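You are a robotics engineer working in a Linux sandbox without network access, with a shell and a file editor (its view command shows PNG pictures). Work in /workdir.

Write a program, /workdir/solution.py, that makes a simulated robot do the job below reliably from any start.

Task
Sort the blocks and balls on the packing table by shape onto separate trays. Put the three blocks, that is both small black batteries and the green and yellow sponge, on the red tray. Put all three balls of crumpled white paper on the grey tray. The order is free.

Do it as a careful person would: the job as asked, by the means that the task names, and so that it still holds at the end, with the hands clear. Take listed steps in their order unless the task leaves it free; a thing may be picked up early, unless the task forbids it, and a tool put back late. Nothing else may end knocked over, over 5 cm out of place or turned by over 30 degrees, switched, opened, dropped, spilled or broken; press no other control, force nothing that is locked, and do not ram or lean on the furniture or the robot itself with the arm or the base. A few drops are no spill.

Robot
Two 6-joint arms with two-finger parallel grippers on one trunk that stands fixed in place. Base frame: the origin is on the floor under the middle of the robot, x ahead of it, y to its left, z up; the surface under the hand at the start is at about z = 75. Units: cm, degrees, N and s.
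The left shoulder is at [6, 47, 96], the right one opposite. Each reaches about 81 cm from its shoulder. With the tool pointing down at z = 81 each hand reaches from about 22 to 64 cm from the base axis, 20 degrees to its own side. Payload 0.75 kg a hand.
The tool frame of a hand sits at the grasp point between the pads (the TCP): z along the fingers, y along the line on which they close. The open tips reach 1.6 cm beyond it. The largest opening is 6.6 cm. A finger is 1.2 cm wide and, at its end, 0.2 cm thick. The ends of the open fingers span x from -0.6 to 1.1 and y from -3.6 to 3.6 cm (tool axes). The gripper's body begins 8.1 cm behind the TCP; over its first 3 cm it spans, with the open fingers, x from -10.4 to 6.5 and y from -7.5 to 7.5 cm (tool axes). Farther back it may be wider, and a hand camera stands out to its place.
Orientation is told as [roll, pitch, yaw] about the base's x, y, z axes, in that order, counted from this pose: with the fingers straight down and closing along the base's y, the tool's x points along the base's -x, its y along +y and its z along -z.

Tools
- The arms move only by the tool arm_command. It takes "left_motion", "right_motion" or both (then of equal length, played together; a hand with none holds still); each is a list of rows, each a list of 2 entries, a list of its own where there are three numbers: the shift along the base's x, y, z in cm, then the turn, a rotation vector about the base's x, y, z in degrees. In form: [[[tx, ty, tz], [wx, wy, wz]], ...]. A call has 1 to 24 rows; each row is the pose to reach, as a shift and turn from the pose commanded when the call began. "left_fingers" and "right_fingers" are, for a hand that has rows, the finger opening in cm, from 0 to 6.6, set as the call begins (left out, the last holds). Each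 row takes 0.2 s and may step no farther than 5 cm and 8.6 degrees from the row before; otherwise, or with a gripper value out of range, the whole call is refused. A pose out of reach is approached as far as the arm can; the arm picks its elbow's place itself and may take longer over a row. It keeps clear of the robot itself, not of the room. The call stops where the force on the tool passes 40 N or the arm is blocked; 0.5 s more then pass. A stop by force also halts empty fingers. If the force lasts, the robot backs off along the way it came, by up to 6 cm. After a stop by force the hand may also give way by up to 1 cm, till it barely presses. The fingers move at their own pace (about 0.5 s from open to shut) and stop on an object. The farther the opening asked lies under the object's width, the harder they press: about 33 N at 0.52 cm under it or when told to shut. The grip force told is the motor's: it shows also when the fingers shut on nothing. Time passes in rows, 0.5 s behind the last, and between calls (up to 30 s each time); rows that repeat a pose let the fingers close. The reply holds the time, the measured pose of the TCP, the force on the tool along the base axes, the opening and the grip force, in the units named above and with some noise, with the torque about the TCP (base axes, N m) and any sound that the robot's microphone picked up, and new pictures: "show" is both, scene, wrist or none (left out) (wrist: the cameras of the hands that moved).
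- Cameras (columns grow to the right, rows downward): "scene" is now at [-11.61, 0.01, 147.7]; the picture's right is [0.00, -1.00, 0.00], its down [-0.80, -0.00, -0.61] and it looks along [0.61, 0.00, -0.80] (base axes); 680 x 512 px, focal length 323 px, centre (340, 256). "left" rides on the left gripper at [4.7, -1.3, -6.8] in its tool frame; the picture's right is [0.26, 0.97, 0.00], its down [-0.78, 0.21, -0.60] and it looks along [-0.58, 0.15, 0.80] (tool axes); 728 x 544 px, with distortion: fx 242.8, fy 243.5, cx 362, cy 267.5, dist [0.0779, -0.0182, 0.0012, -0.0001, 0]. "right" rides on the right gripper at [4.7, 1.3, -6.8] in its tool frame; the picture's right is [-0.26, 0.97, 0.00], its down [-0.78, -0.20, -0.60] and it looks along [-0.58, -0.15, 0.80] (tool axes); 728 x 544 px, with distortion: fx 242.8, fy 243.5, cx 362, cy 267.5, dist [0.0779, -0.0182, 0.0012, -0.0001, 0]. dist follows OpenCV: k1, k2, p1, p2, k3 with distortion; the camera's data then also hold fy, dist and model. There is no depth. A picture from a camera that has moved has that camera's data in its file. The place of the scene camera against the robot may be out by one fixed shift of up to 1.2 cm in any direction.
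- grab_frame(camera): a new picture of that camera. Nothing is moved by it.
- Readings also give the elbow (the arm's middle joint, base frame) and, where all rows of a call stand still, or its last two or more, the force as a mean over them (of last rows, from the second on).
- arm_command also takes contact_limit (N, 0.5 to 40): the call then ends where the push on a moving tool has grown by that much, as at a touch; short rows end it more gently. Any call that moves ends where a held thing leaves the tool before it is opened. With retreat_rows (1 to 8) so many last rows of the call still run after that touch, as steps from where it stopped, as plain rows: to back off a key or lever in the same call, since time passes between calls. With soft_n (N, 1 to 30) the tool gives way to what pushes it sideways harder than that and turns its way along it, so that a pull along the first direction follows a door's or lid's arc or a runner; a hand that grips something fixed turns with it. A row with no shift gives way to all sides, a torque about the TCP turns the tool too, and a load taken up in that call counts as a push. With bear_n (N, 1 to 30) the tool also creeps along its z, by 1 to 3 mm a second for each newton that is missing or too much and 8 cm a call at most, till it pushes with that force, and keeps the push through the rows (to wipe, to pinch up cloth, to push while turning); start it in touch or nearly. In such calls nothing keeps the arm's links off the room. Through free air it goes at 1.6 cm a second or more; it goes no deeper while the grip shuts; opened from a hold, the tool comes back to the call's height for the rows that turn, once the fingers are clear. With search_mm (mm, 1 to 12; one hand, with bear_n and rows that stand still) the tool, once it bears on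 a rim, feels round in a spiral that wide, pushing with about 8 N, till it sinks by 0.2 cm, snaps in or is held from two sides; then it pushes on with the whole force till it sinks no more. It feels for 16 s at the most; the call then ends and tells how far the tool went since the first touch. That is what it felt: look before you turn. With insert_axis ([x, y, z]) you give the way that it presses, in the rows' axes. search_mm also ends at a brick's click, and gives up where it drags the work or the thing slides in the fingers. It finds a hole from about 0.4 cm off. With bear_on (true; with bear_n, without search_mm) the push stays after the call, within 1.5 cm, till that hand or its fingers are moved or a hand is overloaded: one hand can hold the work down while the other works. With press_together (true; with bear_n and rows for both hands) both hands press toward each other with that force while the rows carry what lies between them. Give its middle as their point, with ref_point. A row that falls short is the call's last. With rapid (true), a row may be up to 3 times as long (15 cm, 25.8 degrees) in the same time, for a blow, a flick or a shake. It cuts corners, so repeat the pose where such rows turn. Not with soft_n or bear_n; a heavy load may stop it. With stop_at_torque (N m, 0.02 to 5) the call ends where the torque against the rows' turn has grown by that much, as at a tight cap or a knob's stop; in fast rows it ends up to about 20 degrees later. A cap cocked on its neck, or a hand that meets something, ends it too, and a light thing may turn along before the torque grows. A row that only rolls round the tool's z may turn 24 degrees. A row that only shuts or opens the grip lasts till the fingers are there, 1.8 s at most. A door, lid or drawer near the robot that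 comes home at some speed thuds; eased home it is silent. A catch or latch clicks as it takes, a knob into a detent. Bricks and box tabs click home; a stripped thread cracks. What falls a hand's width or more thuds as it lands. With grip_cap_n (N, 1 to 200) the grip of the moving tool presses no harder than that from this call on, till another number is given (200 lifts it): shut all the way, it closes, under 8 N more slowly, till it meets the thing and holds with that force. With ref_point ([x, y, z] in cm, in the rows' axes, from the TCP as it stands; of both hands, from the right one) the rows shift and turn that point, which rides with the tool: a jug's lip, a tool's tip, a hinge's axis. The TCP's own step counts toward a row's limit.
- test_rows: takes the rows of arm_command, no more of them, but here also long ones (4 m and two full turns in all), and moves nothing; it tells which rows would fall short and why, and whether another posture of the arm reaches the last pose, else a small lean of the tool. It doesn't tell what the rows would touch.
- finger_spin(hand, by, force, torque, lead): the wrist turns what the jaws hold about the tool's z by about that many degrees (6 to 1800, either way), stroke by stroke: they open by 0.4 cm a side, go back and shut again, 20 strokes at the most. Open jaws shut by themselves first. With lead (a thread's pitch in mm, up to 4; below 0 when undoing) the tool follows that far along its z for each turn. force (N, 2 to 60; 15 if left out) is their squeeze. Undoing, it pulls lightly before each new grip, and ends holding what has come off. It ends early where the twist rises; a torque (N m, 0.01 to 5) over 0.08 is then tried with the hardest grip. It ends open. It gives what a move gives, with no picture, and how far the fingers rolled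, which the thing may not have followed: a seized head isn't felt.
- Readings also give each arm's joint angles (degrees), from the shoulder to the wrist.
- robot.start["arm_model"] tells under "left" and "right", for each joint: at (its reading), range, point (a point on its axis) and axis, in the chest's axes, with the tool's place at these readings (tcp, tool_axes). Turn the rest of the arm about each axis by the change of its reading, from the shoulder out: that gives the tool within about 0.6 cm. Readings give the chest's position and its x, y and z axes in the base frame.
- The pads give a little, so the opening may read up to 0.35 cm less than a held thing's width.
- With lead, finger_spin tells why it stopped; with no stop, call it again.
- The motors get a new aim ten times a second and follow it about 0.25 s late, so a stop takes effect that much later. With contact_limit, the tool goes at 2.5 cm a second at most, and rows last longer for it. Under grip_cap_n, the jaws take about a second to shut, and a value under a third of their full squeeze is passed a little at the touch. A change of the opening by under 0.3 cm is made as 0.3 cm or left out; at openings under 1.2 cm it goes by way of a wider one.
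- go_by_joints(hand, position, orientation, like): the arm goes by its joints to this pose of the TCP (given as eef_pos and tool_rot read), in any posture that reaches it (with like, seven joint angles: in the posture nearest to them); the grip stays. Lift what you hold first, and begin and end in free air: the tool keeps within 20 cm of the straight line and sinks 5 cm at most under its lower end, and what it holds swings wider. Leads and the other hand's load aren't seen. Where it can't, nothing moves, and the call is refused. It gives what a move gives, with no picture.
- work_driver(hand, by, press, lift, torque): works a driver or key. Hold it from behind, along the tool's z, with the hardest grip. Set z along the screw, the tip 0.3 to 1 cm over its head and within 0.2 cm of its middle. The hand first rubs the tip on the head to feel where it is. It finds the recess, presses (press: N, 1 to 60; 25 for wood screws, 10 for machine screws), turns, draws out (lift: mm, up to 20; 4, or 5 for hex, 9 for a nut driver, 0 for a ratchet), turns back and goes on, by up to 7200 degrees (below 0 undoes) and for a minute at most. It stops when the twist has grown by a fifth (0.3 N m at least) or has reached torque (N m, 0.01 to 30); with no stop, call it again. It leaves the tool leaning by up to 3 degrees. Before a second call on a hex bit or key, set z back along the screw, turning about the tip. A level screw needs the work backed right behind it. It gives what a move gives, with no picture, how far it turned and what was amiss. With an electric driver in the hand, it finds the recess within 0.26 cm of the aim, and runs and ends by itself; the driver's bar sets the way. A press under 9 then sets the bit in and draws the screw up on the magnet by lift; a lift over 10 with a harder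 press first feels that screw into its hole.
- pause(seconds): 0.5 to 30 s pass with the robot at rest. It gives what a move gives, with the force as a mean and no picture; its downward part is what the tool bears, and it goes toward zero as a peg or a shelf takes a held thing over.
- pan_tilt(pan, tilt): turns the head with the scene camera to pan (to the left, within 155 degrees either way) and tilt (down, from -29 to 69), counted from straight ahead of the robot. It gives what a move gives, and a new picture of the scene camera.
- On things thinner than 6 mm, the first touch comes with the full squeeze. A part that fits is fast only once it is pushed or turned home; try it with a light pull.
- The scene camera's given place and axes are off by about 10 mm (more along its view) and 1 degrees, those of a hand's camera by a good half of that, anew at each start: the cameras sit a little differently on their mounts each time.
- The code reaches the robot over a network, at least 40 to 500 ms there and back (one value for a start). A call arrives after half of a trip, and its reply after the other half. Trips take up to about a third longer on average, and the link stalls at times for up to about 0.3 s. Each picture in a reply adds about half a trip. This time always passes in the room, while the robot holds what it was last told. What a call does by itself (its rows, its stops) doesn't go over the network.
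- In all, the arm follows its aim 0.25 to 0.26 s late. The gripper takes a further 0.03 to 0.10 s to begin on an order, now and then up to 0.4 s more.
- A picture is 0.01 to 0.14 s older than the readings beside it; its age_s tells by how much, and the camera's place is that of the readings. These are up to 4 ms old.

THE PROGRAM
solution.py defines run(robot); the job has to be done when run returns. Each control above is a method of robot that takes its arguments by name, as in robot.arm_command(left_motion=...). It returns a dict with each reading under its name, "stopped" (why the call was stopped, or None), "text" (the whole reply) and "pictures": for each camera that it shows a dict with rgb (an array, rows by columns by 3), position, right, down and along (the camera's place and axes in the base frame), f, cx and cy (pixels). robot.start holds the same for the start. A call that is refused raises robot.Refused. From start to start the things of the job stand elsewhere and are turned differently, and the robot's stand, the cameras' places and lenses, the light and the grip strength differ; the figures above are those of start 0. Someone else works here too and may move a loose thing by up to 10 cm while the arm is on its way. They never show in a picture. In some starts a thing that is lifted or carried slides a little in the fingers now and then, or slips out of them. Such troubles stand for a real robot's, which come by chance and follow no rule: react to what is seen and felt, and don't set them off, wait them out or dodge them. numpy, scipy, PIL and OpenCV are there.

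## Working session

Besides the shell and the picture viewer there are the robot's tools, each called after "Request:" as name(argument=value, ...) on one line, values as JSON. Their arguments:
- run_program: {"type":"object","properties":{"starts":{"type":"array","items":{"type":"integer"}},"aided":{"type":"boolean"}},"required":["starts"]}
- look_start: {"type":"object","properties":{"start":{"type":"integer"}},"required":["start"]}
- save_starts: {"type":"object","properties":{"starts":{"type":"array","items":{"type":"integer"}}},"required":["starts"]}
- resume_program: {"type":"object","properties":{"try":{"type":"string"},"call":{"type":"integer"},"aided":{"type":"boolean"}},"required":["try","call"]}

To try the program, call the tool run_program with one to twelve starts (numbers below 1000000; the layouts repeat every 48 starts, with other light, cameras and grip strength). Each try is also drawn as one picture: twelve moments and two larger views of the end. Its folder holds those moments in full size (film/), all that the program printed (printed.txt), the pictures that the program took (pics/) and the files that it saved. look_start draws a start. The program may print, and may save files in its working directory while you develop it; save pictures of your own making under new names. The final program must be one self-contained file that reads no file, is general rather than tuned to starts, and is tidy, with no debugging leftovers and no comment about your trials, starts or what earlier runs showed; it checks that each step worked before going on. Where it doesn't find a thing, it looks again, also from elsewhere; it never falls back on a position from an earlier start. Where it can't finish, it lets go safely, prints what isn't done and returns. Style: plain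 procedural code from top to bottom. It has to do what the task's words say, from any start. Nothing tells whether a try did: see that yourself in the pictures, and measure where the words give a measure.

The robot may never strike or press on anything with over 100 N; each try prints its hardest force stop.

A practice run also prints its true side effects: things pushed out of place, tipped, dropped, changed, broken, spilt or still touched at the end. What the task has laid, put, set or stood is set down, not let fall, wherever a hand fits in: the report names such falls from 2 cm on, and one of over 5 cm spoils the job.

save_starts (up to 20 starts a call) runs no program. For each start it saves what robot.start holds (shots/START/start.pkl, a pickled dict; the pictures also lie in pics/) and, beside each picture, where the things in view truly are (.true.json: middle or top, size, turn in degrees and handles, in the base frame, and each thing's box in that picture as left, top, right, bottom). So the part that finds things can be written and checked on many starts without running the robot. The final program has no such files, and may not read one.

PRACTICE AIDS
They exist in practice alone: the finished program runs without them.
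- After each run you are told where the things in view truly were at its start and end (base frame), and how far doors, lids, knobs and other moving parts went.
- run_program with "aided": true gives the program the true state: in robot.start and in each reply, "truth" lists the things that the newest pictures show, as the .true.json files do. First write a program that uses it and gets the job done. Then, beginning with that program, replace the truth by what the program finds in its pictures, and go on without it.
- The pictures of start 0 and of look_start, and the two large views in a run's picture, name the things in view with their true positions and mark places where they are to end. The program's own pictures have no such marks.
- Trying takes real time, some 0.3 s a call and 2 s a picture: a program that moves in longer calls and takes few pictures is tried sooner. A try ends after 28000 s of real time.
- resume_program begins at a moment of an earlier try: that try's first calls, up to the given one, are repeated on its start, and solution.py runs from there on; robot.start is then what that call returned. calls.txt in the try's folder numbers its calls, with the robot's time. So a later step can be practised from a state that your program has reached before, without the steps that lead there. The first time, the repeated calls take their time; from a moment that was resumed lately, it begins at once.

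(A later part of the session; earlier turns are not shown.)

```bash
cd /workdir && cat parts/0_head.py parts/c_plan.py
```

```text
"""Sort the blocks onto the red tray and the paper balls onto the grey tray.

Each round looks at the table with the scene camera, plans one transfer, homes in on
the thing with the hand's camera, and sets it down by feel. Units: cm, degrees, N.
"""
import contextlib
import itertools

import cv2
import numpy as np
from scipy import ndimage
from scipy.optimize import least_squares, minimize
from scipy.spatial.transform import Rotation

# The work. "round" is the radius of a thing's corners, "force" the grip to hold it with.
TABLE = 75.0
TRAYS = {"red": {"size": (34.0, 22.0), "top": 80.0, "round": 0.0},
         "grey": {"size": (24.0, 20.0), "top": 78.0, "round": 0.0}}
TRAY_FLOOR = 0.35
PER_TRAY = 3
KINDS = {"sponge": {"count": 1, "size": (9.0, 6.0), "top": 78.2, "round": 0.5, "tray": "red", "force": 8},
         "sponge on edge": {"count": 1, "size": (9.0, 3.2), "top": 81.3, "round": 0.5, "tray": "red", "force": 8},
         "battery": {"count": 2, "size": (7.0, 4.0), "top": 78.0, "round": 0.0, "tray": "red", "force": 20},
         "long ball": {"count": 1, "size": (9.0, 5.0), "top": 79.0, "round": 2.3, "tray": "grey", "force": 10},
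         "ball": {"count": 2, "size": (5.5, 5.2), "top": 79.5, "round": 2.5, "tray": "grey", "force": 10}}

# The robot. Points of the hand are in tool axes, those of a finger from its inner face.
HANDS = {"left": 1, "right": -1}
SHOULDER = np.array([6.0, 47.0, 96.0])
ARM_LENGTH, REACH, EASY_REACH, WRIST = 60.6, 59.0, 56.3, 20.0
DECK_EDGE, DECK_TOP = 18.0, 83.5
OPEN = 6.6
UP = np.array([0.0, 0.0, 1.0])
DOWN = np.diag([-1.0, 1.0, -1.0])
FINGER_EDGES = (((1.3, 1.29, -0.9), (0.8, 0.19, 1.6), 14),
                ((0.8, 0.0, 1.6), (-0.19, 0.0, 1.6), 5),
                ((-0.19, 0.0, 1.6), (-1.28, 0.3, -1.4), 14))
FINGER = np.vstack([np.linspace(*ends, 4) for ends in (
    ((-0.4, 0.2, 1.6), (-1.0, 1.0, -0.5)), ((-1.2, 1.2, -1.2), (-2.4, 2.0, -4.5)),
    ((0.9, 0.2, 1.6), (1.3, 1.1, -0.5)), ((1.6, 1.4, -1.3), (2.9, 2.1, -4.0)))])
BODY = np.array([(x, y, -6.8) for x in (-2.5, 2.5) for y in (-7.5, 7.5)]
                + [(x, y, z) for x, z in ((5.0, -6.7), (6.5, -7.7), (-10.4, -8.1), (-7.0, -8.1))
                   for y in (-2.0, 2.0)] + [(4.0, 0.0, -9.5)])

# The moves.
GRIP_HEIGHT = 77.5
DIP, PAD_MIDDLE = 0.3, 0.25
CARRY_HEIGHT = 86.0
LOOK_BACK = 11.0
END_GRIP, SHALLOW_GRIP, RUN_UP, SKIM, SHOVE = 2.4, 3.3, 8.0, 1.4, 3.5
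LEANS = np.arange(-10.0, 40.1, 2.0)
RELAY_COST = 3.0
TOO_COSTLY = 60.0
TRIES, TRIES_IN_TRAY = 8, 2
ROUNDS = 30



# ---------------------------------------------------------------- planning
# The tool's turn is [yaw, lean, roll]. Leaning, the fingers point out along the yaw;
# rolling, the left finger rises. All functions here also take arrays of poses.

def wrap(angle, period=360.0):
    return (angle + period / 2) % period - period / 2


def make_turn(yaw, lean, roll=0.0):
    return np.stack(np.broadcast_arrays(yaw, lean, roll), -1).astype(float)


def tool_axes(turn):
    """The tool's axes as the columns of a matrix."""
    along, across = (at_height(axis, 0.0) for axis in heading(turn[..., 0]))
    lean, roll = np.radians(turn[..., 1:2]), np.radians(turn[..., 2:3])
    across, up = np.cos(roll) * across + np.sin(roll) * UP, np.cos(roll) * UP - np.sin(roll) * across
    fingers = np.sin(lean) * along - np.cos(lean) * up
    return np.stack([np.cross(across, fingers), across, fingers], -1)


def backed_off(tcp, turn, distance):
    return tcp - distance * tool_axes(turn)[..., 2]


def bearing(hand, xy):
    """The yaw in which a place lies from a hand's shoulder."""
    offset = np.asarray(xy)[..., :2] - SHOULDER[:2] * [1, HANDS[hand]]
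    return np.degrees(np.arctan2(offset[..., 1], offset[..., 0]))


def strain(hand, tcp, turn):
    """The cost of a pose to the arm, infinite near its joints' limits. A stretched arm costs, as the
    friction in its elbow then reads as a force large enough to stop it."""
    fingers = tool_axes(turn)[..., 2]
    wrist = tcp - WRIST * fingers
    offset = wrist - SHOULDER * [1, HANDS[hand], 1]
    span = np.linalg.norm(offset, axis=-1)
    slope = (np.arcsin(offset[..., 2] / span) - np.arccos(np.minimum(span / ARM_LENGTH, 1)))[..., None]
    forearm = np.cos(slope) * at_height(heading(bearing(hand, wrist))[0], 0.0) + np.sin(slope) * UP
    bend = np.degrees(np.arccos(np.clip((forearm * fingers).sum(-1), -1, 1)))
    twist = wrap(turn[..., 0] - bearing(hand, wrist))
    fits = (span < REACH) & (span > 16) & (bend > 18) & (bend < 118) & (np.abs(twist) < 150)
    return np.where(fits, (np.maximum(span - EASY_REACH, 0) / 1.5) ** 2, np.inf)


def clearance(points, boxes):
    """The least distance of a set of points (..., n, 3) from the boxes."""
    least = 10.0
    for box in boxes:
        aside, above = box_distance(points[..., :2], box), points[..., 2] - box["top"]
        gap = np.hypot(np.maximum(aside, 0), np.maximum(above, 0)) + np.minimum(np.maximum(aside, above), 0)
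        least = np.minimum(least, gap.min(-1))
    return least


def gap_between(first, second):
    """The gap between two boxes on the table, below zero where they overlap."""
    offset = second["at"] - first["at"]
    direct = offset / (np.linalg.norm(offset, axis=-1, keepdims=True) + 1e-9)

    def extent(box, way):
        return box["round"] + sum(np.abs((way * axis).sum(-1)) * (size / 2 - box["round"])
                                  for axis, size in zip(heading(box["yaw"]), box["size"]))

    return np.max([np.abs((offset * way).sum(-1)) - extent(first, way) - extent(second, way)
                   for way in (direct, *heading(first["yaw"]), *heading(second["yaw"]))], 0)


def crowding(gap, wanted):
    """The cost of having less room than wanted."""
    return 4 * np.maximum(wanted - gap, 0) ** 2 + 12 * np.maximum(0.5 - gap, 0)


def finger_points(opening):
    return np.vstack([(FINGER + [0, opening / 2, 0]) * [1, side, 1] for side in (1, -1)])


def placed(points, tcp, turn):
    return tcp[..., None, :] + points @ np.swapaxes(tool_axes(turn), -1, -2)


def narrow_opening(kind):
    return min(OPEN, KINDS[kind]["size"][1] + 1.5)


def robot_boxes():
    """The robot's deck and the bases of its arms."""
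    bases = [make_box(SHOULDER[:2] * [1, side], 0.0, (17, 17), 100.0) for side in HANDS.values()]
    return bases + [make_box([DECK_EDGE - 20, 0], 0.0, (40, 200), DECK_TOP)]


def fixed_boxes(trays):
    """The trays' walls, the stock that stands to the right of the trays, and the scale to their left."""
    boxes = []
    for tray in trays.values():
        (length, width), (along, across) = tray["size"], heading(tray["yaw"])
        for offset, size in ((along * (length / 2 - 0.2), (0.4, width)), (across * (width / 2 - 0.2), (length, 0.4))):
            boxes += [make_box(tray["at"] + side * offset, tray["yaw"], size, tray["top"]) for side in (1, -1)]
    right = trays["red"]["at"][1] - trays["red"]["size"][1] / 2
    return boxes + [make_box([stock_front(trays) + 20, right - 21], 0.0, (40, 40), 81.0),
                    make_box(trays["grey"]["at"] + [8.5, 40], 0.0, (40, 40), 77.0)]


def short_of(xy, yaw, offset):
    return xy - offset * heading(yaw)[0]


def grip_point(xy, turn, offset):
    """Where the TCP goes to grip a thing, with the lower fingertip just clear of the table."""
    pads = at_height(short_of(xy, turn[..., 0], offset), GRIP_HEIGHT - 0.6)
    return backed_off(pads, turn, 0.6 + np.abs(turn[..., 2:]) / 32)


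def grip_cost(hand, offset, kind, xy, turn, boxes):
    """The cost of getting the fingers round a thing and lifting it. With an offset, they slide in from its end."""
    tcp = grip_point(xy, turn, offset)
    path = [backed_off(tcp, turn, back) for back in (0, LOOK_BACK / 3, LOOK_BACK)]
    if offset:
        path += [grip_point(xy, turn, np.sign(offset) * share * RUN_UP) for share in (0.65, 1)]
    fingers, body = (np.min([clearance(placed(points, place, turn), boxes) for place in path], 0)
                     for points in (finger_points(narrow_opening(kind)), BODY))
    path.append(at_height(tcp[..., :2], CARRY_HEIGHT))
    return crowding(fingers, 1.1) + crowding(body, 1.5) + np.max([strain(hand, place, turn) for place in path], 0)


def grip_options(hand, offset, thing, boxes):
    """For each lean, the best turn to grip a thing with and its cost. A roll lifts a finger
    clear of what stands beside the thing. A way that failed there before costs more, and so does
    sliding in where that may shove the thing toward the table's front edge."""
    kind = thing["kind"]
    yaws = thing["yaw"] + np.arange(0, 360, 15 if kind == "ball" else 180)
    rolls = (0,) if kind == "sponge" else (-20, -10, 0, 10, 20)
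    turn = make_turn(*np.meshgrid(yaws, LEANS, rolls)).reshape(len(LEANS), -1, 3)
    yaw, lean, roll = np.moveaxis(turn, -1, 0)
    cost = (lean / 22) ** 2 + (roll / 11) ** 2 + 0.6 * (wrap(yaw - bearing(hand, thing["at"])) / 120) ** 2
    cost += 0.15 * np.sin(np.radians(yaw - thing["yaw"])) ** 2
    cost += (offset < 0) * (1.5 + (np.maximum(lean, 0) / 8) ** 2)
    if offset:
        cost += crowding(thing["at"][0] + np.sign(offset) * SHOVE * np.cos(np.radians(yaw)) - thing["edge"], 4.0)
    for tried_hand, tried_turn, extra in thing["tried"]:
        cost += (tried_hand == hand) * extra * np.exp(-((wrap(turn - tried_turn) / [40, 20, 10]) ** 2).sum(-1))
    cost += grip_cost(hand, offset, kind, thing["at"], turn, boxes)
    return cost.min(1), turn[np.arange(len(LEANS)), cost.argmin(1)]


def put_options(hand, offset, kind, spots, yaws, boxes, room):
    """The ways to set a thing down on the spots, each with the lean that suits it best.
    Returns places, turns and costs."""
    xy, yaw = np.repeat(spots, len(yaws), 0), np.tile(np.array(yaws, float), len(spots))
    gap = np.min([gap_between({**KINDS[kind], "at": xy, "yaw": yaw}, box) for box in boxes], 0)
    xy, yaw, gap = xy[gap > 0.4], yaw[gap > 0.4], gap[gap > 0.4]
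    leans = LEANS[LEANS >= 0]
    cost = strain(hand, at_height(short_of(xy, yaw, offset), CARRY_HEIGHT)[:, None], make_turn(yaw[:, None], leans))
    cost += (leans / 22) ** 2 + (leans / 34) ** 8
    turn, cost = make_turn(yaw, leans[cost.argmin(1)]), cost.min(1)
    xy, turn, gap, cost = (a[np.isfinite(cost)] for a in (xy, turn, gap, cost))
    tcp = at_height(short_of(xy, turn[:, 0], offset), GRIP_HEIGHT + TRAY_FLOOR)
    cost += 0.6 * crowding(gap, room) + (wrap(turn[:, 0] - bearing(hand, xy)) / (22 if kind == "sponge" else 160)) ** 2
    cost += 0.6 * crowding(clearance(placed(finger_points(narrow_opening(kind)), tcp, turn), boxes), 1.2)
    cost += crowding(clearance(placed(BODY, tcp, turn), boxes), 1.3)
    return xy, turn, cost


def tray_options(hand, offset, thing, view):
    """The ways to set a thing down in its tray."""
    tray = view["trays"][thing["tray"]]
    length, width = tray["size"]
    local = grid(-length / 2 + 3, 6, -width / 2 + 3, width / 2 - 2.9, 0.7).reshape(-1, 2)
    boxes = view["fixed"] + view["done"]
    boxes += [other for other in view["todo"] if other is not thing and tray_under(other["at"], view["trays"])]
    return put_options(hand, offset, thing["kind"], tray["at"] + local @ np.array(heading(tray["yaw"])),
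                       tray["yaw"] - HANDS[hand] * np.arange(-15, 91, 15), boxes, 2.4)


def match_leans(kind, costs, put_lean):
    """A thing comes down tilted by the change of the lean. For each put, the cheapest grip."""
    tilt = np.abs(put_lean[:, None] - LEANS)
    scale, most = (40, 40) if kind == "ball" else (11, 16)
    cost = np.where(tilt <= most, costs + (tilt / scale) ** 2, np.inf)
    return cost.min(1), cost.argmin(1)


def obstacles(view, thing, shift=0.0):
    """What stands round a thing, shifted as the thing's own place has been corrected, and the robot.
    A tray that the thing is not in counts as solid, lest its wall be gripped along with the thing."""
    others = view["fixed"] + [other for other in view["todo"] + view["done"] if other is not thing]
    others += [tray for tray in view["trays"].values() if box_distance(thing["at"], tray) > 0]
    return [{**box, "at": box["at"] + shift} for box in others] + robot_boxes()


def transfers(thing, offsets, view):
    """The cheapest ways for a thing into its tray, about one for each spot. Where "via" is set,
    the thing has to be laid out first, by that hand and with that offset."""
    kind, boxes = thing["kind"], obstacles(view, thing)
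    grips = {grasp: grip_options(*grasp, thing, boxes) for grasp in itertools.product(HANDS, offsets)}
    via = min(grips, key=lambda grasp: grips[grasp][0].min())
    best = {}
    for (hand, offset), (costs, turns) in grips.items():
        xy, turn, cost = tray_options(hand, offset, thing, view)
        direct, index = match_leans(kind, costs, turn[:, 1])
        relayed = match_leans(kind, (LEANS / 22) ** 2, turn[:, 1])[0] + grips[via][0].min()
        relayed += RELAY_COST * (1 + 3 * thing["relayed"] + 3 * (offset < 0) + (kind == "sponge"))
        total = cost + np.minimum(direct, relayed)
        for i in np.argsort(total)[:np.sum(total < TOO_COSTLY)]:
            best.setdefault((hand, offset, *np.round(xy[i] / 1.4), round(turn[i, 0] / 30)),
                            {"thing": thing, "hand": hand, "offset": offset, "cost": total[i], "floor": TRAY_FLOOR,
                             "via": via if relayed[i] < direct[i] else None, "delay": total[i] - cost[i],
                             "grip": turns[index[i]], "put": (xy[i], turn[i])})
    return sorted(best.values(), key=lambda way: way["cost"])[:260]


def hindrance(first, second):
    """For each pair of ways, the cost of how near the first's thing and fingers come to the second's thing."""
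    (xy, turn), (other_xy, other_turn) = (map(np.array, zip(*(way["put"] for way in ways))) for ways in (first, second))
    kind, other = first[0]["thing"]["kind"], second[0]["thing"]
    gap = gap_between({**KINDS[kind], "at": xy[:, None], "yaw": turn[:, :1]},
                      {**other, "at": other_xy, "yaw": other_turn[:, 0]})
    tcp = at_height(short_of(xy, turn[:, 0], np.array([[way["offset"]] for way in first])), GRIP_HEIGHT)
    fingers = placed(finger_points(narrow_opening(kind)), tcp, turn)
    room = clearance(fingers[:, None], [{**other, "at": other_xy[:, None], "yaw": other_turn[:, :1]}])
    return 0.6 * crowding(gap, 2.2) + 0.6 * crowding(room, 1.2) + TOO_COSTLY * (gap < 0.4)


def share_tray(options):
    """One way for each thing, such that all of them fit the tray together at the least cost.
    A way's "delay" grows with the trouble that taking it first would make."""
    count = len(options)
    total = np.zeros([1] * count, np.float32)
    for i, ways in enumerate(options):
        costs = np.array([way["cost"] for way in ways], np.float32)
        total = total + np.expand_dims(costs, [k for k in range(count) if k != i])
    for i, j in itertools.combinations(range(count), 2):
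        pair = np.minimum(hindrance(options[i], options[j]), hindrance(options[j], options[i]).T).astype(np.float32)
        total += np.expand_dims(pair, [k for k in range(count) if k not in (i, j)])
    chosen = [ways[i] for ways, i in zip(options, np.unravel_index(total.argmin(), total.shape))]
    for way, other in itertools.permutations(chosen, 2):
        way["delay"] += (hindrance([other], [way]) - hindrance([way], [other])).item()
    return chosen


def relay(way, boxes):
    """A transfer that lays the thing on free table, lined up for the hand that takes it on."""
    thing, (giver, offset), taker = way["thing"], way["via"], way["hand"]
    spots = grid(28, 43, -24, 25, 1.5).reshape(-1, 2)
    xy, turn, cost = put_options(giver, offset, thing["kind"], spots, np.arange(-180, 180, 15), boxes, 3.5)
    costs, turns = grip_options(giver, offset, thing, boxes)
    direct, index = match_leans(thing["kind"], costs, turn[:, 1])
    askew = wrap(turn[:, 0] - bearing(taker, xy), 180)
    next_turn = make_turn(bearing(taker, xy) + askew, max(way["put"][1][1] - 4, 0.0))
    cost += direct + (askew / 30) ** 2
    cost += sum(grip_cost(taker, way["offset"], thing["kind"], xy + [shift, 0], next_turn, boxes) for shift in (-1, 1))
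    if not (cost < TOO_COSTLY).any():
        return None
    i = cost.argmin()
    return {"thing": thing, "hand": giver, "offset": offset, "cost": cost[i], "floor": 0.0, "via": way["via"],
            "grip": turns[index[i]], "put": (xy[i], turn[i])}


def plan(view):
    """The next transfer, or None. Things that gave trouble come last. The sponge is taken
    by an end while that can be done, all else by its middle."""
    chosen = []
    for name in view["trays"]:
        options = []
        for thing in [thing for thing in view["todo"] if thing["tray"] == name][:PER_TRAY]:
            by_end = thing["kind"] == "sponge" and len(thing["tried"]) < TRIES - 2
            options.append(by_end and transfers(thing, (END_GRIP, -END_GRIP), view) or transfers(thing, (0,), view))
        if any(options):
            chosen += share_tray([ways for ways in options if ways])
    for way in sorted(chosen, key=lambda way: (len(way["thing"]["tried"]), way["delay"])):
        way = relay(way, obstacles(view, way["thing"])) if way["via"] else way
        if way:
            return way
    return None
```

```bash
cd /workdir && cat parts/b_see.py; cat dev/x19.py; ls; ls tries | tail -8
```

```text
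# ---------------------------------------------------------------- seeing

def heading(yaw):
    """Unit vectors along and across a yaw (or an array of them)."""
    cos, sin = np.cos(np.radians(yaw)), np.sin(np.radians(yaw))
    return np.stack([cos, sin], -1), np.stack([-sin, cos], -1)


def make_box(at, yaw, size, top):
    """Trays, things and obstacles are all boxes that stand on the table."""
    return {"at": np.array(at, float), "yaw": yaw, "size": size, "top": top, "round": 0.0}


def box_distance(points, box):
    """Signed distance of points (..., 2) from a box's outline."""
    offset = points - box["at"]
    along, across = (np.abs(offset[..., 0] * axis[..., 0] + offset[..., 1] * axis[..., 1]) - size / 2 + box["round"]
                     for axis, size in zip(heading(box["yaw"]), box["size"]))
    outside = np.hypot(np.maximum(along, 0), np.maximum(across, 0))
    return outside + np.minimum(np.maximum(along, across), 0) - box["round"]


def box_corners(middle, yaw, size, heights):
    along, across = heading(yaw)
    return np.array([[*(middle + i * size[0] / 2 * along + j * size[1] / 2 * across), z]
                     for i in (-1, 1) for j in (-1, 1) for z in heights])


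def grid(x0, x1, y0, y1, cell):
    return np.stack(np.meshgrid(np.arange(x0, x1, cell), np.arange(y0, y1, cell), indexing="ij"), -1)


def at_height(xy, z):
    return np.concatenate([xy, np.full(np.shape(xy)[:-1] + (1,), z)], -1)


def disc(radius):
    return cv2.getStructuringElement(cv2.MORPH_ELLIPSE, (2 * int(round(radius)) + 1,) * 2)


def morph(mask, operation, kernel):
    return cv2.morphologyEx(mask.astype(np.uint8), operation, kernel) > 0


def top_view(cam, image, cells, z):
    """The image as it falls on the cells at height z; zero where they are out of view."""
    pixels = project(cam, at_height(cells, z)).astype(np.float32)
    return cv2.remap(image.astype(np.float32), pixels, None, cv2.INTER_LINEAR)


def add_colours(cam, blur, clear=None):
    """Adds to a camera its clear pixels and three log-colour planes, counted from the wood of
    the table so that light and colour cast drop out: warm (red against blue), green and light."""
    rgb = cv2.GaussianBlur(cam["rgb"].astype(np.float32), (0, 0), blur) + 0.7
    red, green, blue = np.log(rgb).transpose(2, 0, 1)
    colours = np.dstack([red - blue, green - (red + blue) / 2, np.log(rgb.mean(2))])
    cam["clear"] = np.ones(red.shape, bool) if clear is None else clear
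    table = grid(22, 62, -55, 45, 0.5)
    seen = top_view(cam, colours, table, TABLE)[top_view(cam, cam["clear"], table, TABLE) > 0.99]
    wood = seen[(seen[:, 0] > 0.25) & (np.abs(seen[:, 1] - 0.1) < 0.14)]
    cam["colours"] = colours - (np.median(wood, 0) if len(wood) > 30 else [0.56, 0.11, 4.4])
    return cam


def cell_size(cells):
    return cells[1, 0, 0] - cells[0, 0, 0]


def on_level(cam, points, level):
    """Where the camera's rays through the points meet a level."""
    return cam["at"][:2] + (points[:, :2] - cam["at"][:2]) * (cam["at"][2] - level) / (cam["at"][2] - points[:, 2:])


def cover(cam, cells, level, points):
    """How far each cell of a top view lies within the outline of a convex body, from 0 to 1."""
    corners = (on_level(cam, points, level) - cells[0, 0])[:, ::-1] / cell_size(cells)
    hull = cv2.convexHull(np.clip(corners * 16, -1e6, 1e6).astype(np.int32))
    return cv2.fillConvexPoly(np.zeros(cells.shape[:2], np.uint8), hull, 255, cv2.LINE_AA, 4) / np.float32(255)


def body_of(thing):
    """Points of a tray's or thing's body, or of its upper layer if it has one, and of its upper face."""
    at, yaw, top = thing["at"], thing["yaw"], thing["top"]
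    if thing["round"] < 2:
        return [box_corners(at, yaw, thing["size"], z) for z in ([top - thing.get("layer", top - TABLE), top], [top])]
    turn, rise = np.meshgrid(np.radians(np.arange(0, 360, 20)), np.radians([-25, 0, 25, 50, 75]))
    ring = np.c_[(np.cos(turn) * np.cos(rise)).ravel(), (np.sin(turn) * np.cos(rise)).ravel()]
    points = np.c_[at + (ring * thing["size"] / 2) @ np.array(heading(yaw)),
                   TABLE + (top - TABLE) * (1 + np.sin(rise).ravel()) / 2]
    return points, points


def fit_body(cam, cells, level, thing, own, ground, stiffness, walls, afloat=False):
    """Shifts and turns a tray or thing, and if afloat also lifts it, until it covers the cells of its own colour and
    none of the ground. Cells that are neither may hide it. walls tells how much these two count on its walls,
    which may mirror the ground. Returns it with the areas that speak for and against it."""
    cell, lever = cell_size(cells), np.radians(thing["size"][0] / 2)
    masks = [cv2.GaussianBlur(mask.astype(np.float32), (0, 0), 0.3 / cell) * cell ** 2 for mask in (own, ground)]

    def changed(change):
        return {**thing, "at": thing["at"] + change[:2], "yaw": thing["yaw"] + change[2] / lever,
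                "top": thing["top"] + change[3:].sum()}

    def areas(change):
        body, face = (cover(cam, cells, level, points) for points in body_of(changed(change)))
        return [share * np.vdot(mask, body) + (1 - share) * np.vdot(mask, face) for mask, share in zip(masks, walls)]

    def misfit(change):
        covered, clash = areas(change)
        return clash - covered + stiffness * np.linalg.norm(change)

    change = np.zeros(3 + afloat)
    for reach in (2.0, -0.6):
        simplex = change + reach * np.eye(len(change) + 1, len(change), -1)
        change = minimize(misfit, change, method="Nelder-Mead",
                          options={"initial_simplex": simplex, "xatol": 0.02, "fatol": 0.02}).x
    covered, clash = areas(change)
    return {**changed(change), "covered": covered, "clash": clash + masks[0].sum() - covered}


def tray_colour(colours, name):
    warm, green, light = np.moveaxis(colours, -1, 0)
    if name == "red":
        return (green < -0.23) & (warm > -0.1) & (light > -2.5)
    return (warm < -0.42) & (warm > -0.8) & (np.abs(green + 0.08) < 0.08) & (light > -0.9)


def wood_colour(colours):
    warm, green, light = np.moveaxis(colours, -1, 0)
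    return (warm > -0.22) & (np.abs(green) < 0.12) & (light > -1.2)


def paleness(colours):
    """How much cooler than the wood a colour is. The table's own light warms whatever lies in shadow."""
    return -colours[..., 0] - 0.17 * np.clip(colours[..., 2], -1.2, 0.4)


def scourer_colour(colours):
    """Green against red tells the sponge's top from the wood, in gloss and shadow too. The darker
    a pixel, the greener it has to be, as grain tints black things."""
    warm, green, light = np.moveaxis(colours, -1, 0)
    return (green - warm / 2 > 0.26) & (green > -0.025 + 0.15 * np.maximum(-1 - light, 0))


def fit_sponge(cam, sponge, near):
    """Follows the sponge from where it was last seen, mainly by its part near a place. Its apparent size tells
    its height against the hand."""
    (x, y), level = sponge["at"], sponge["top"]
    cells = grid(x - 9, x + 9, y - 9, y + 9, 0.06)
    colours = top_view(cam, cam["colours"], cells, level)
    weight = (top_view(cam, cam["clear"], cells, level) > 0.99) * np.where(colours[..., 2] > -2.8, 1, 0.4)
    weight /= 1 + (np.linalg.norm(cells - near, axis=-1) / 6) ** 4
    own = scourer_colour(colours)
    return fit_body(cam, cells, level, {**sponge, "layer": 0.8}, own * weight, ~own * weight, 0.02, (1, 1), afloat=True)


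def fit_tray(cam, tray, near, radius, spare=0.0):
    """Fits a tray to what a camera shows of it, mainly within a radius of a place. Where
    a thing lies at that place, its colour is not taken for the tray's within the distance to spare."""
    (x, y), level = tray["at"], tray["top"]
    cells = grid(x - 28, x + 26, y - 22, y + 22, 0.2)
    colours = top_view(cam, cam["colours"], cells, level)
    clear = top_view(cam, cam["clear"], cells, level) > 0.99
    distance = np.linalg.norm(cells - near, axis=-1)
    weight = clear / (1 + (distance / radius) ** 4)
    own, ground = tray_colour(colours, tray["name"]) & clear & (distance >= spare), wood_colour(colours)
    depth = -box_distance(cells, tray)
    if tray["name"] == "red":
        ground |= tray_colour(colours, "grey") & (depth < 3) & (colours[..., 2] < 0.4)
    else:
        if (own & (depth > 3)).any():
            own &= colours[..., 2] < np.median(colours[own & (depth > 3), 2]) + 0.25
        own = morph(own, cv2.MORPH_OPEN, disc(2))
        ground |= (np.abs(colours[..., 1] + 0.03) > 0.2) & (colours[..., 2] > -1.2) & (depth < 3)
    return fit_body(cam, cells, level, tray, own * weight, ground * weight, 0.3, (0.7, 0.7))


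def find_trays(cam):
    """Both trays, or None. Each is the patch of its colour and size that stands out best from what
    lies around it; the grey one is sought just left of the red one, as the scale and the mailer are grey too."""
    cell, trays = 0.5, {}
    cells = grid(15, 105, -65, 65, cell)
    for name, tray in TRAYS.items():
        mask = tray_colour(top_view(cam, cam["colours"], cells, tray["top"]), name).astype(float)
        size = np.array(tray["size"]) / cell
        inside, around = (ndimage.uniform_filter(mask, window.astype(int)) for window in (size, size + 8))
        score = inside * size.prod() * 2.5 - around * (size + 8).prod() * 1.5
        if trays:
            offset = cells - trays["red"]["at"]
            score[(np.linalg.norm(offset, axis=-1) > 40) | (offset[..., 1] < 0)] = -np.inf
        best = np.unravel_index(score.argmax(), score.shape)
        if inside[best] < 0.5:
            return None
        trays[name] = fit_tray(cam, {"name": name, "at": cells[best], "yaw": 0.0, **tray},
                               cells[best] - [tray["size"][0] / 2, 0], 18.0)
    return trays


def separate(mask, cell):
    """The blobs of a mask, with those that touch at a waist taken apart."""
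    labels, count = ndimage.label(mask)
    for label in range(1, count + 1):
        blob = labels == label
        if blob.sum() * cell ** 2 < 6:
            continue
        depth = ndimage.distance_transform_edt(blob) * cell
        for waist in (0.8, 1.1, 1.4, 1.7, 2.0, 2.3):
            cores, number = ndimage.label(depth > waist)
            deep = [i for i in range(1, number + 1) if depth[cores == i].max() > max(waist + 0.3, 1.5)]
            if len(deep) > 1:
                nearest = np.argmin([ndimage.distance_transform_edt(cores != i) for i in deep], 0)
                yield from (blob & (nearest == i) for i in range(len(deep)))
                break
        else:
            yield blob


def measure(points):
    """Middle, yaw, length and width of a set of points, taken across its narrowest way."""
    hull = cv2.convexHull(points.astype(np.float32))[:, 0].astype(float)
    yaws = np.arange(-90, 90, 0.5)
    yaw = yaws[np.ptp(hull @ heading(yaws)[1].T, axis=0).argmin()]
    axes = np.array(heading(yaw))
    local = hull @ axes.T
    return (local.max(0) + local.min(0)) / 2 @ axes, yaw, *np.ptp(local, axis=0)


def identify(cam, cells, level, blob, colours, ground, kinds, known):
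    """Which of the kinds a blob of the top view shows, and where it lies; None if it has no thing's size.
    Shape and colour decide, and so does what is known to lie there or elsewhere, as far as that was sure."""
    cell = cell_size(cells)
    middle, yaw, length, width = measure(cells[blob])
    area = blob.sum() * cell ** 2
    least, longest = (20, 20) if "sponge" in kinds else (10, 14)
    if not (least < area < 100 and length < longest and 2 < width < 11):
        return None
    crop = tuple(slice(max(int(i.min() - 4 / cell), 0), int(i.max() + 4 / cell)) for i in np.nonzero(blob))
    cells, blob, colours, ground = cells[crop], blob[crop], colours[crop], ground[crop]
    core = morph(blob, cv2.MORPH_ERODE, disc(0.4 / cell))
    around = morph(blob, cv2.MORPH_DILATE, disc(3 / cell)) & ~morph(blob, cv2.MORPH_DILATE, disc(1 / cell)) & ground
    _, green, light = np.median(colours[core], 0)
    hints = {"battery": -200 * (green + 0.085) - 6 * (light - (np.median(colours[around, 2]) if around.any() else 0)),
             "sponge": 20 * max(scourer_colour(colours[blob]).mean() - 0.35, 0)}
    # Gloss on the wood beside a plain thing is pale too, but less so.
    own = blob if "sponge" in kinds else blob * np.clip(5 * paleness(colours) - 1.1, 0, 1)
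    fits, scores = [], np.zeros(len(kinds))
    for i, kind in enumerate(kinds):
        olds = [old for old in known if old["kind"] == kind]
        here = same_place({"at": middle}, olds, 3.5) or {"yaw": yaw, "sure": 0.0}
        rivals = sorted((old["sure"] for old in olds if old is not here), reverse=True)[KINDS[kind]["count"] - 1:]
        guesses = [{"kind": kind, "at": middle, "yaw": guess, **KINDS[kind]} for guess in {yaw, here["yaw"]}]
        fits.append(min((fit_body(cam, cells, level, guess, own, ground, 0.1, (1, 0)) for guess in guesses),
                        key=lambda fit: fit["clash"]))
        scores[i] = hints.get(kind, 0) - 16.5 * fits[i]["clash"] / area + here["sure"] - max(rivals, default=0)
    ranked = np.sort(np.r_[scores, scores.max() - 4])
    best = fits[scores.argmax()]
    body = cover(cam, cells, level, body_of(best)[0])
    return {**best, "sure": ranked[-1] - ranked[-2], "shown": (body * (blob | ground)).sum() / max(body.sum(), 1)}


def off_table(cells, wood):
    """The cells before the table's front edge, where the floor shows. A hidden edge is taken to run on sideways."""
    labels, _ = ndimage.label(morph(wood, cv2.MORPH_OPEN, disc(0.5 / cell_size(cells))))
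    wood = (np.bincount(labels.ravel())[labels] * cell_size(cells) ** 2 > 15) & (labels > 0)
    if not wood.any():
        return wood
    points = np.argwhere(wood)
    points = np.vstack([points, points[0] + [(100, -1000), (100, 1000)]])
    table = cv2.fillConvexPoly(np.zeros(wood.shape, np.uint8), cv2.convexHull(points[:, ::-1].astype(np.int32)), 1)
    return ~np.maximum.accumulate(table > 0) & (cells[..., 0] < DECK_EDGE + 10)


def table_front(cam):
    """The x from which on the scene camera sees the table."""
    cells = grid(DECK_EDGE, DECK_EDGE + 15, -40, 40, 0.25)
    wood = wood_colour(top_view(cam, cam["colours"], cells, TABLE))
    return cells[np.argmax(wood.mean(1) > 0.4), 0, 0]


def same_place(thing, others, within=4.0):
    """The nearest of the others, if it lies at the thing's place."""
    near = [(np.linalg.norm(other["at"] - thing["at"]), i) for i, other in enumerate(others)]
    return others[min(near)[1]] if near and min(near)[0] < within else None


def find_things(cam, cells, trays, known=()):
    """The things that a camera shows within the cells."""
    cell, level = cell_size(cells), 78.0
    colours = top_view(cam, cam["colours"], cells, level)
    warm, green, light = np.moveaxis(colours, -1, 0)
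    clear = top_view(cam, cam["clear"], cells, level) > 0.99
    for box in robot_boxes():
        if box["top"] < cam["at"][2] - 2:
            clear &= cover(cam, cells, level, body_of(box)[0]) == 0
    spongy = clear & (green > 0.13) & (light > -1.6)
    clear &= spongy | ~off_table(cells, clear & wood_colour(colours))
    pale = paleness(colours) > 0.26
    plain = clear & pale & ~spongy
    # The grey tray, and whatever else is plain and wider than any thing, is furniture.
    # Things on it or beside it stand out by their brightness.
    grey = trays["grey"]
    furniture = ndimage.distance_transform_edt(ndimage.binary_fill_holes(plain)) * cell > 4.3
    furniture = (ndimage.distance_transform_edt(~furniture) * cell < 5.3) & furniture.any()
    furniture |= cover(cam, cells, level, body_of({**grey, "size": np.add(grey["size"], 2)})[0]) > 0
    shade = np.clip(128 + 40 * np.where(clear, light, 0), 0, 255).astype(np.uint8)
    base = np.maximum(cv2.medianBlur(shade, 2 * int(8 / cell) + 1), ndimage.grey_opening(shade, int(7 / cell)))
    contrast = (shade - base.astype(float)) / 40
    plain &= ~furniture | (contrast > 0.18) | (contrast < -1.2)
    things = []
    for mask, kinds, prior in ((spongy, ["sponge", "sponge on edge"], ()),
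                               (plain, ["battery", "long ball", "ball"], known)):
        solid = ndimage.binary_fill_holes(morph(mask, cv2.MORPH_CLOSE, disc(0.25 / cell)))
        for blob in separate(morph(solid, cv2.MORPH_OPEN, disc(0.7 / cell)), cell):
            place = cells[blob].mean(0)
            distinct = tray_under(place, trays) and (mask is spongy or np.percentile(np.abs(contrast[blob]), 80) > 0.38)
            shadow = np.median(warm[blob]) > 0.35
            if in_work_area(place, trays) and not shadow and (furniture[blob].mean() < 0.6 or distinct):
                ground = clear & ~solid & (bool(distinct) | ~(furniture & pale))
                things.append(identify(cam, cells, level, blob, colours, ground, kinds, prior))
    things = sorted(filter(None, things), key=lambda thing: -thing["sure"])
    return [thing for i, thing in enumerate(things) if not same_place(thing, things[:i], 2.5)]


def tray_under(xy, trays):
    """The name of the tray that a place lies in, or None. The far walls are not seen as exactly as the others."""
    places = xy - np.array([(0, 0), (1, 0)])
    return next((name for name, tray in trays.items() if box_distance(places, tray).min() < -1.5), None)


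def stock_front(trays):
    """Where the stock begins that stands to the right of the trays."""
    return trays["grey"]["at"][0] - 7.5


def in_work_area(xy, trays):
    """Whether a place is in a tray or on the free table before the trays and what stands beside them."""
    grey = trays["grey"]
    front = grey["at"][0] - grey["size"][0] / 2 + 0.5 if xy[1] > grey["at"][1] - 12 else stock_front(trays)
    return (DECK_EDGE < xy[0] < front and abs(xy[1]) < 58) or tray_under(xy, trays) is not None


def find_overhangs(cam, tray):
    """Boxes round whatever reaches over the tray's rim from outside."""
    cell, z = 0.4, tray["top"] + 0.8
    x, y = tray["at"]
    cells = grid(x - 24, x + 24, y - 22, y + 22, cell)
    warm, _, light = np.moveaxis(top_view(cam, cam["colours"], cells, z), -1, 0)
    depth = -box_distance(cells, tray)
    labels, count = ndimage.label(morph((warm < -0.2) & (light > 0.55) & (depth > -4), cv2.MORPH_OPEN, disc(1)))
    boxes = []
    for blob in (labels == i for i in range(1, count + 1)):
        if depth[blob].max() > 0.8 and depth[blob].min() < -3 and blob.sum() * cell ** 2 > 40:
            middle, yaw, length, width = measure(cells[blob])
            boxes.append(make_box(middle, yaw, (length, width), z + 0.2))
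    return boxes


_set_down, _carry, _done, _now = set_down, carry, set(), {}
def set_down(job, view, way, gripped):
    _now["way"] = way
    return _set_down(job, view, way, gripped)
def carry(job, hand, xy, turn, via_x):
    ok = _carry(job, hand, xy, turn, via_x)
    kind = _now["way"]["thing"]["kind"]
    if ok and _now["way"]["floor"] and kind in ("ball", "battery") and kind not in _done:
        _done.add(kind); _say("FORCED DROP", kind)
        set_fingers(job, hand, OPEN); set_fingers(job, hand, 0.0, 4)
        return False
    return ok
__pycache__
dev
old1
old10
old2
old3
old4
old5
old6
old7
old8
old9
parts
pics
runs
shots
solution.py
start0ls: cannot access 'tries': No such file or directory
```

```bash
cd /workdir && ls runs | tail -12; d=$(ls -d runs/* | tail -1); ls $d; for d in $(ls -d runs/071*); do echo == $d; ls $d | head -20; done
```

```text
069_start101
069_start41
069_start50
069_start63
069_start76
069_start88
070_start41
071_start110
071_start123
071_start132
071_start137
072_start132
calls.txt
film
film.png
printed.txt
solution.py
== runs/071_start110
calls.txt
film
film.png
log.pkl
pics
printed.txt
solution.py
trace.txt
== runs/071_start123
calls.txt
film
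film.png
log.pkl
pics
printed.txt
solution.py
trace.txt
== runs/071_start132
calls.txt
film
film.png
log.pkl
pics
printed.txt
solution.py
trace.txt
== runs/071_start137
calls.txt
film
film.png
log.pkl
pics
printed.txt
solution.py
trace.txt
```

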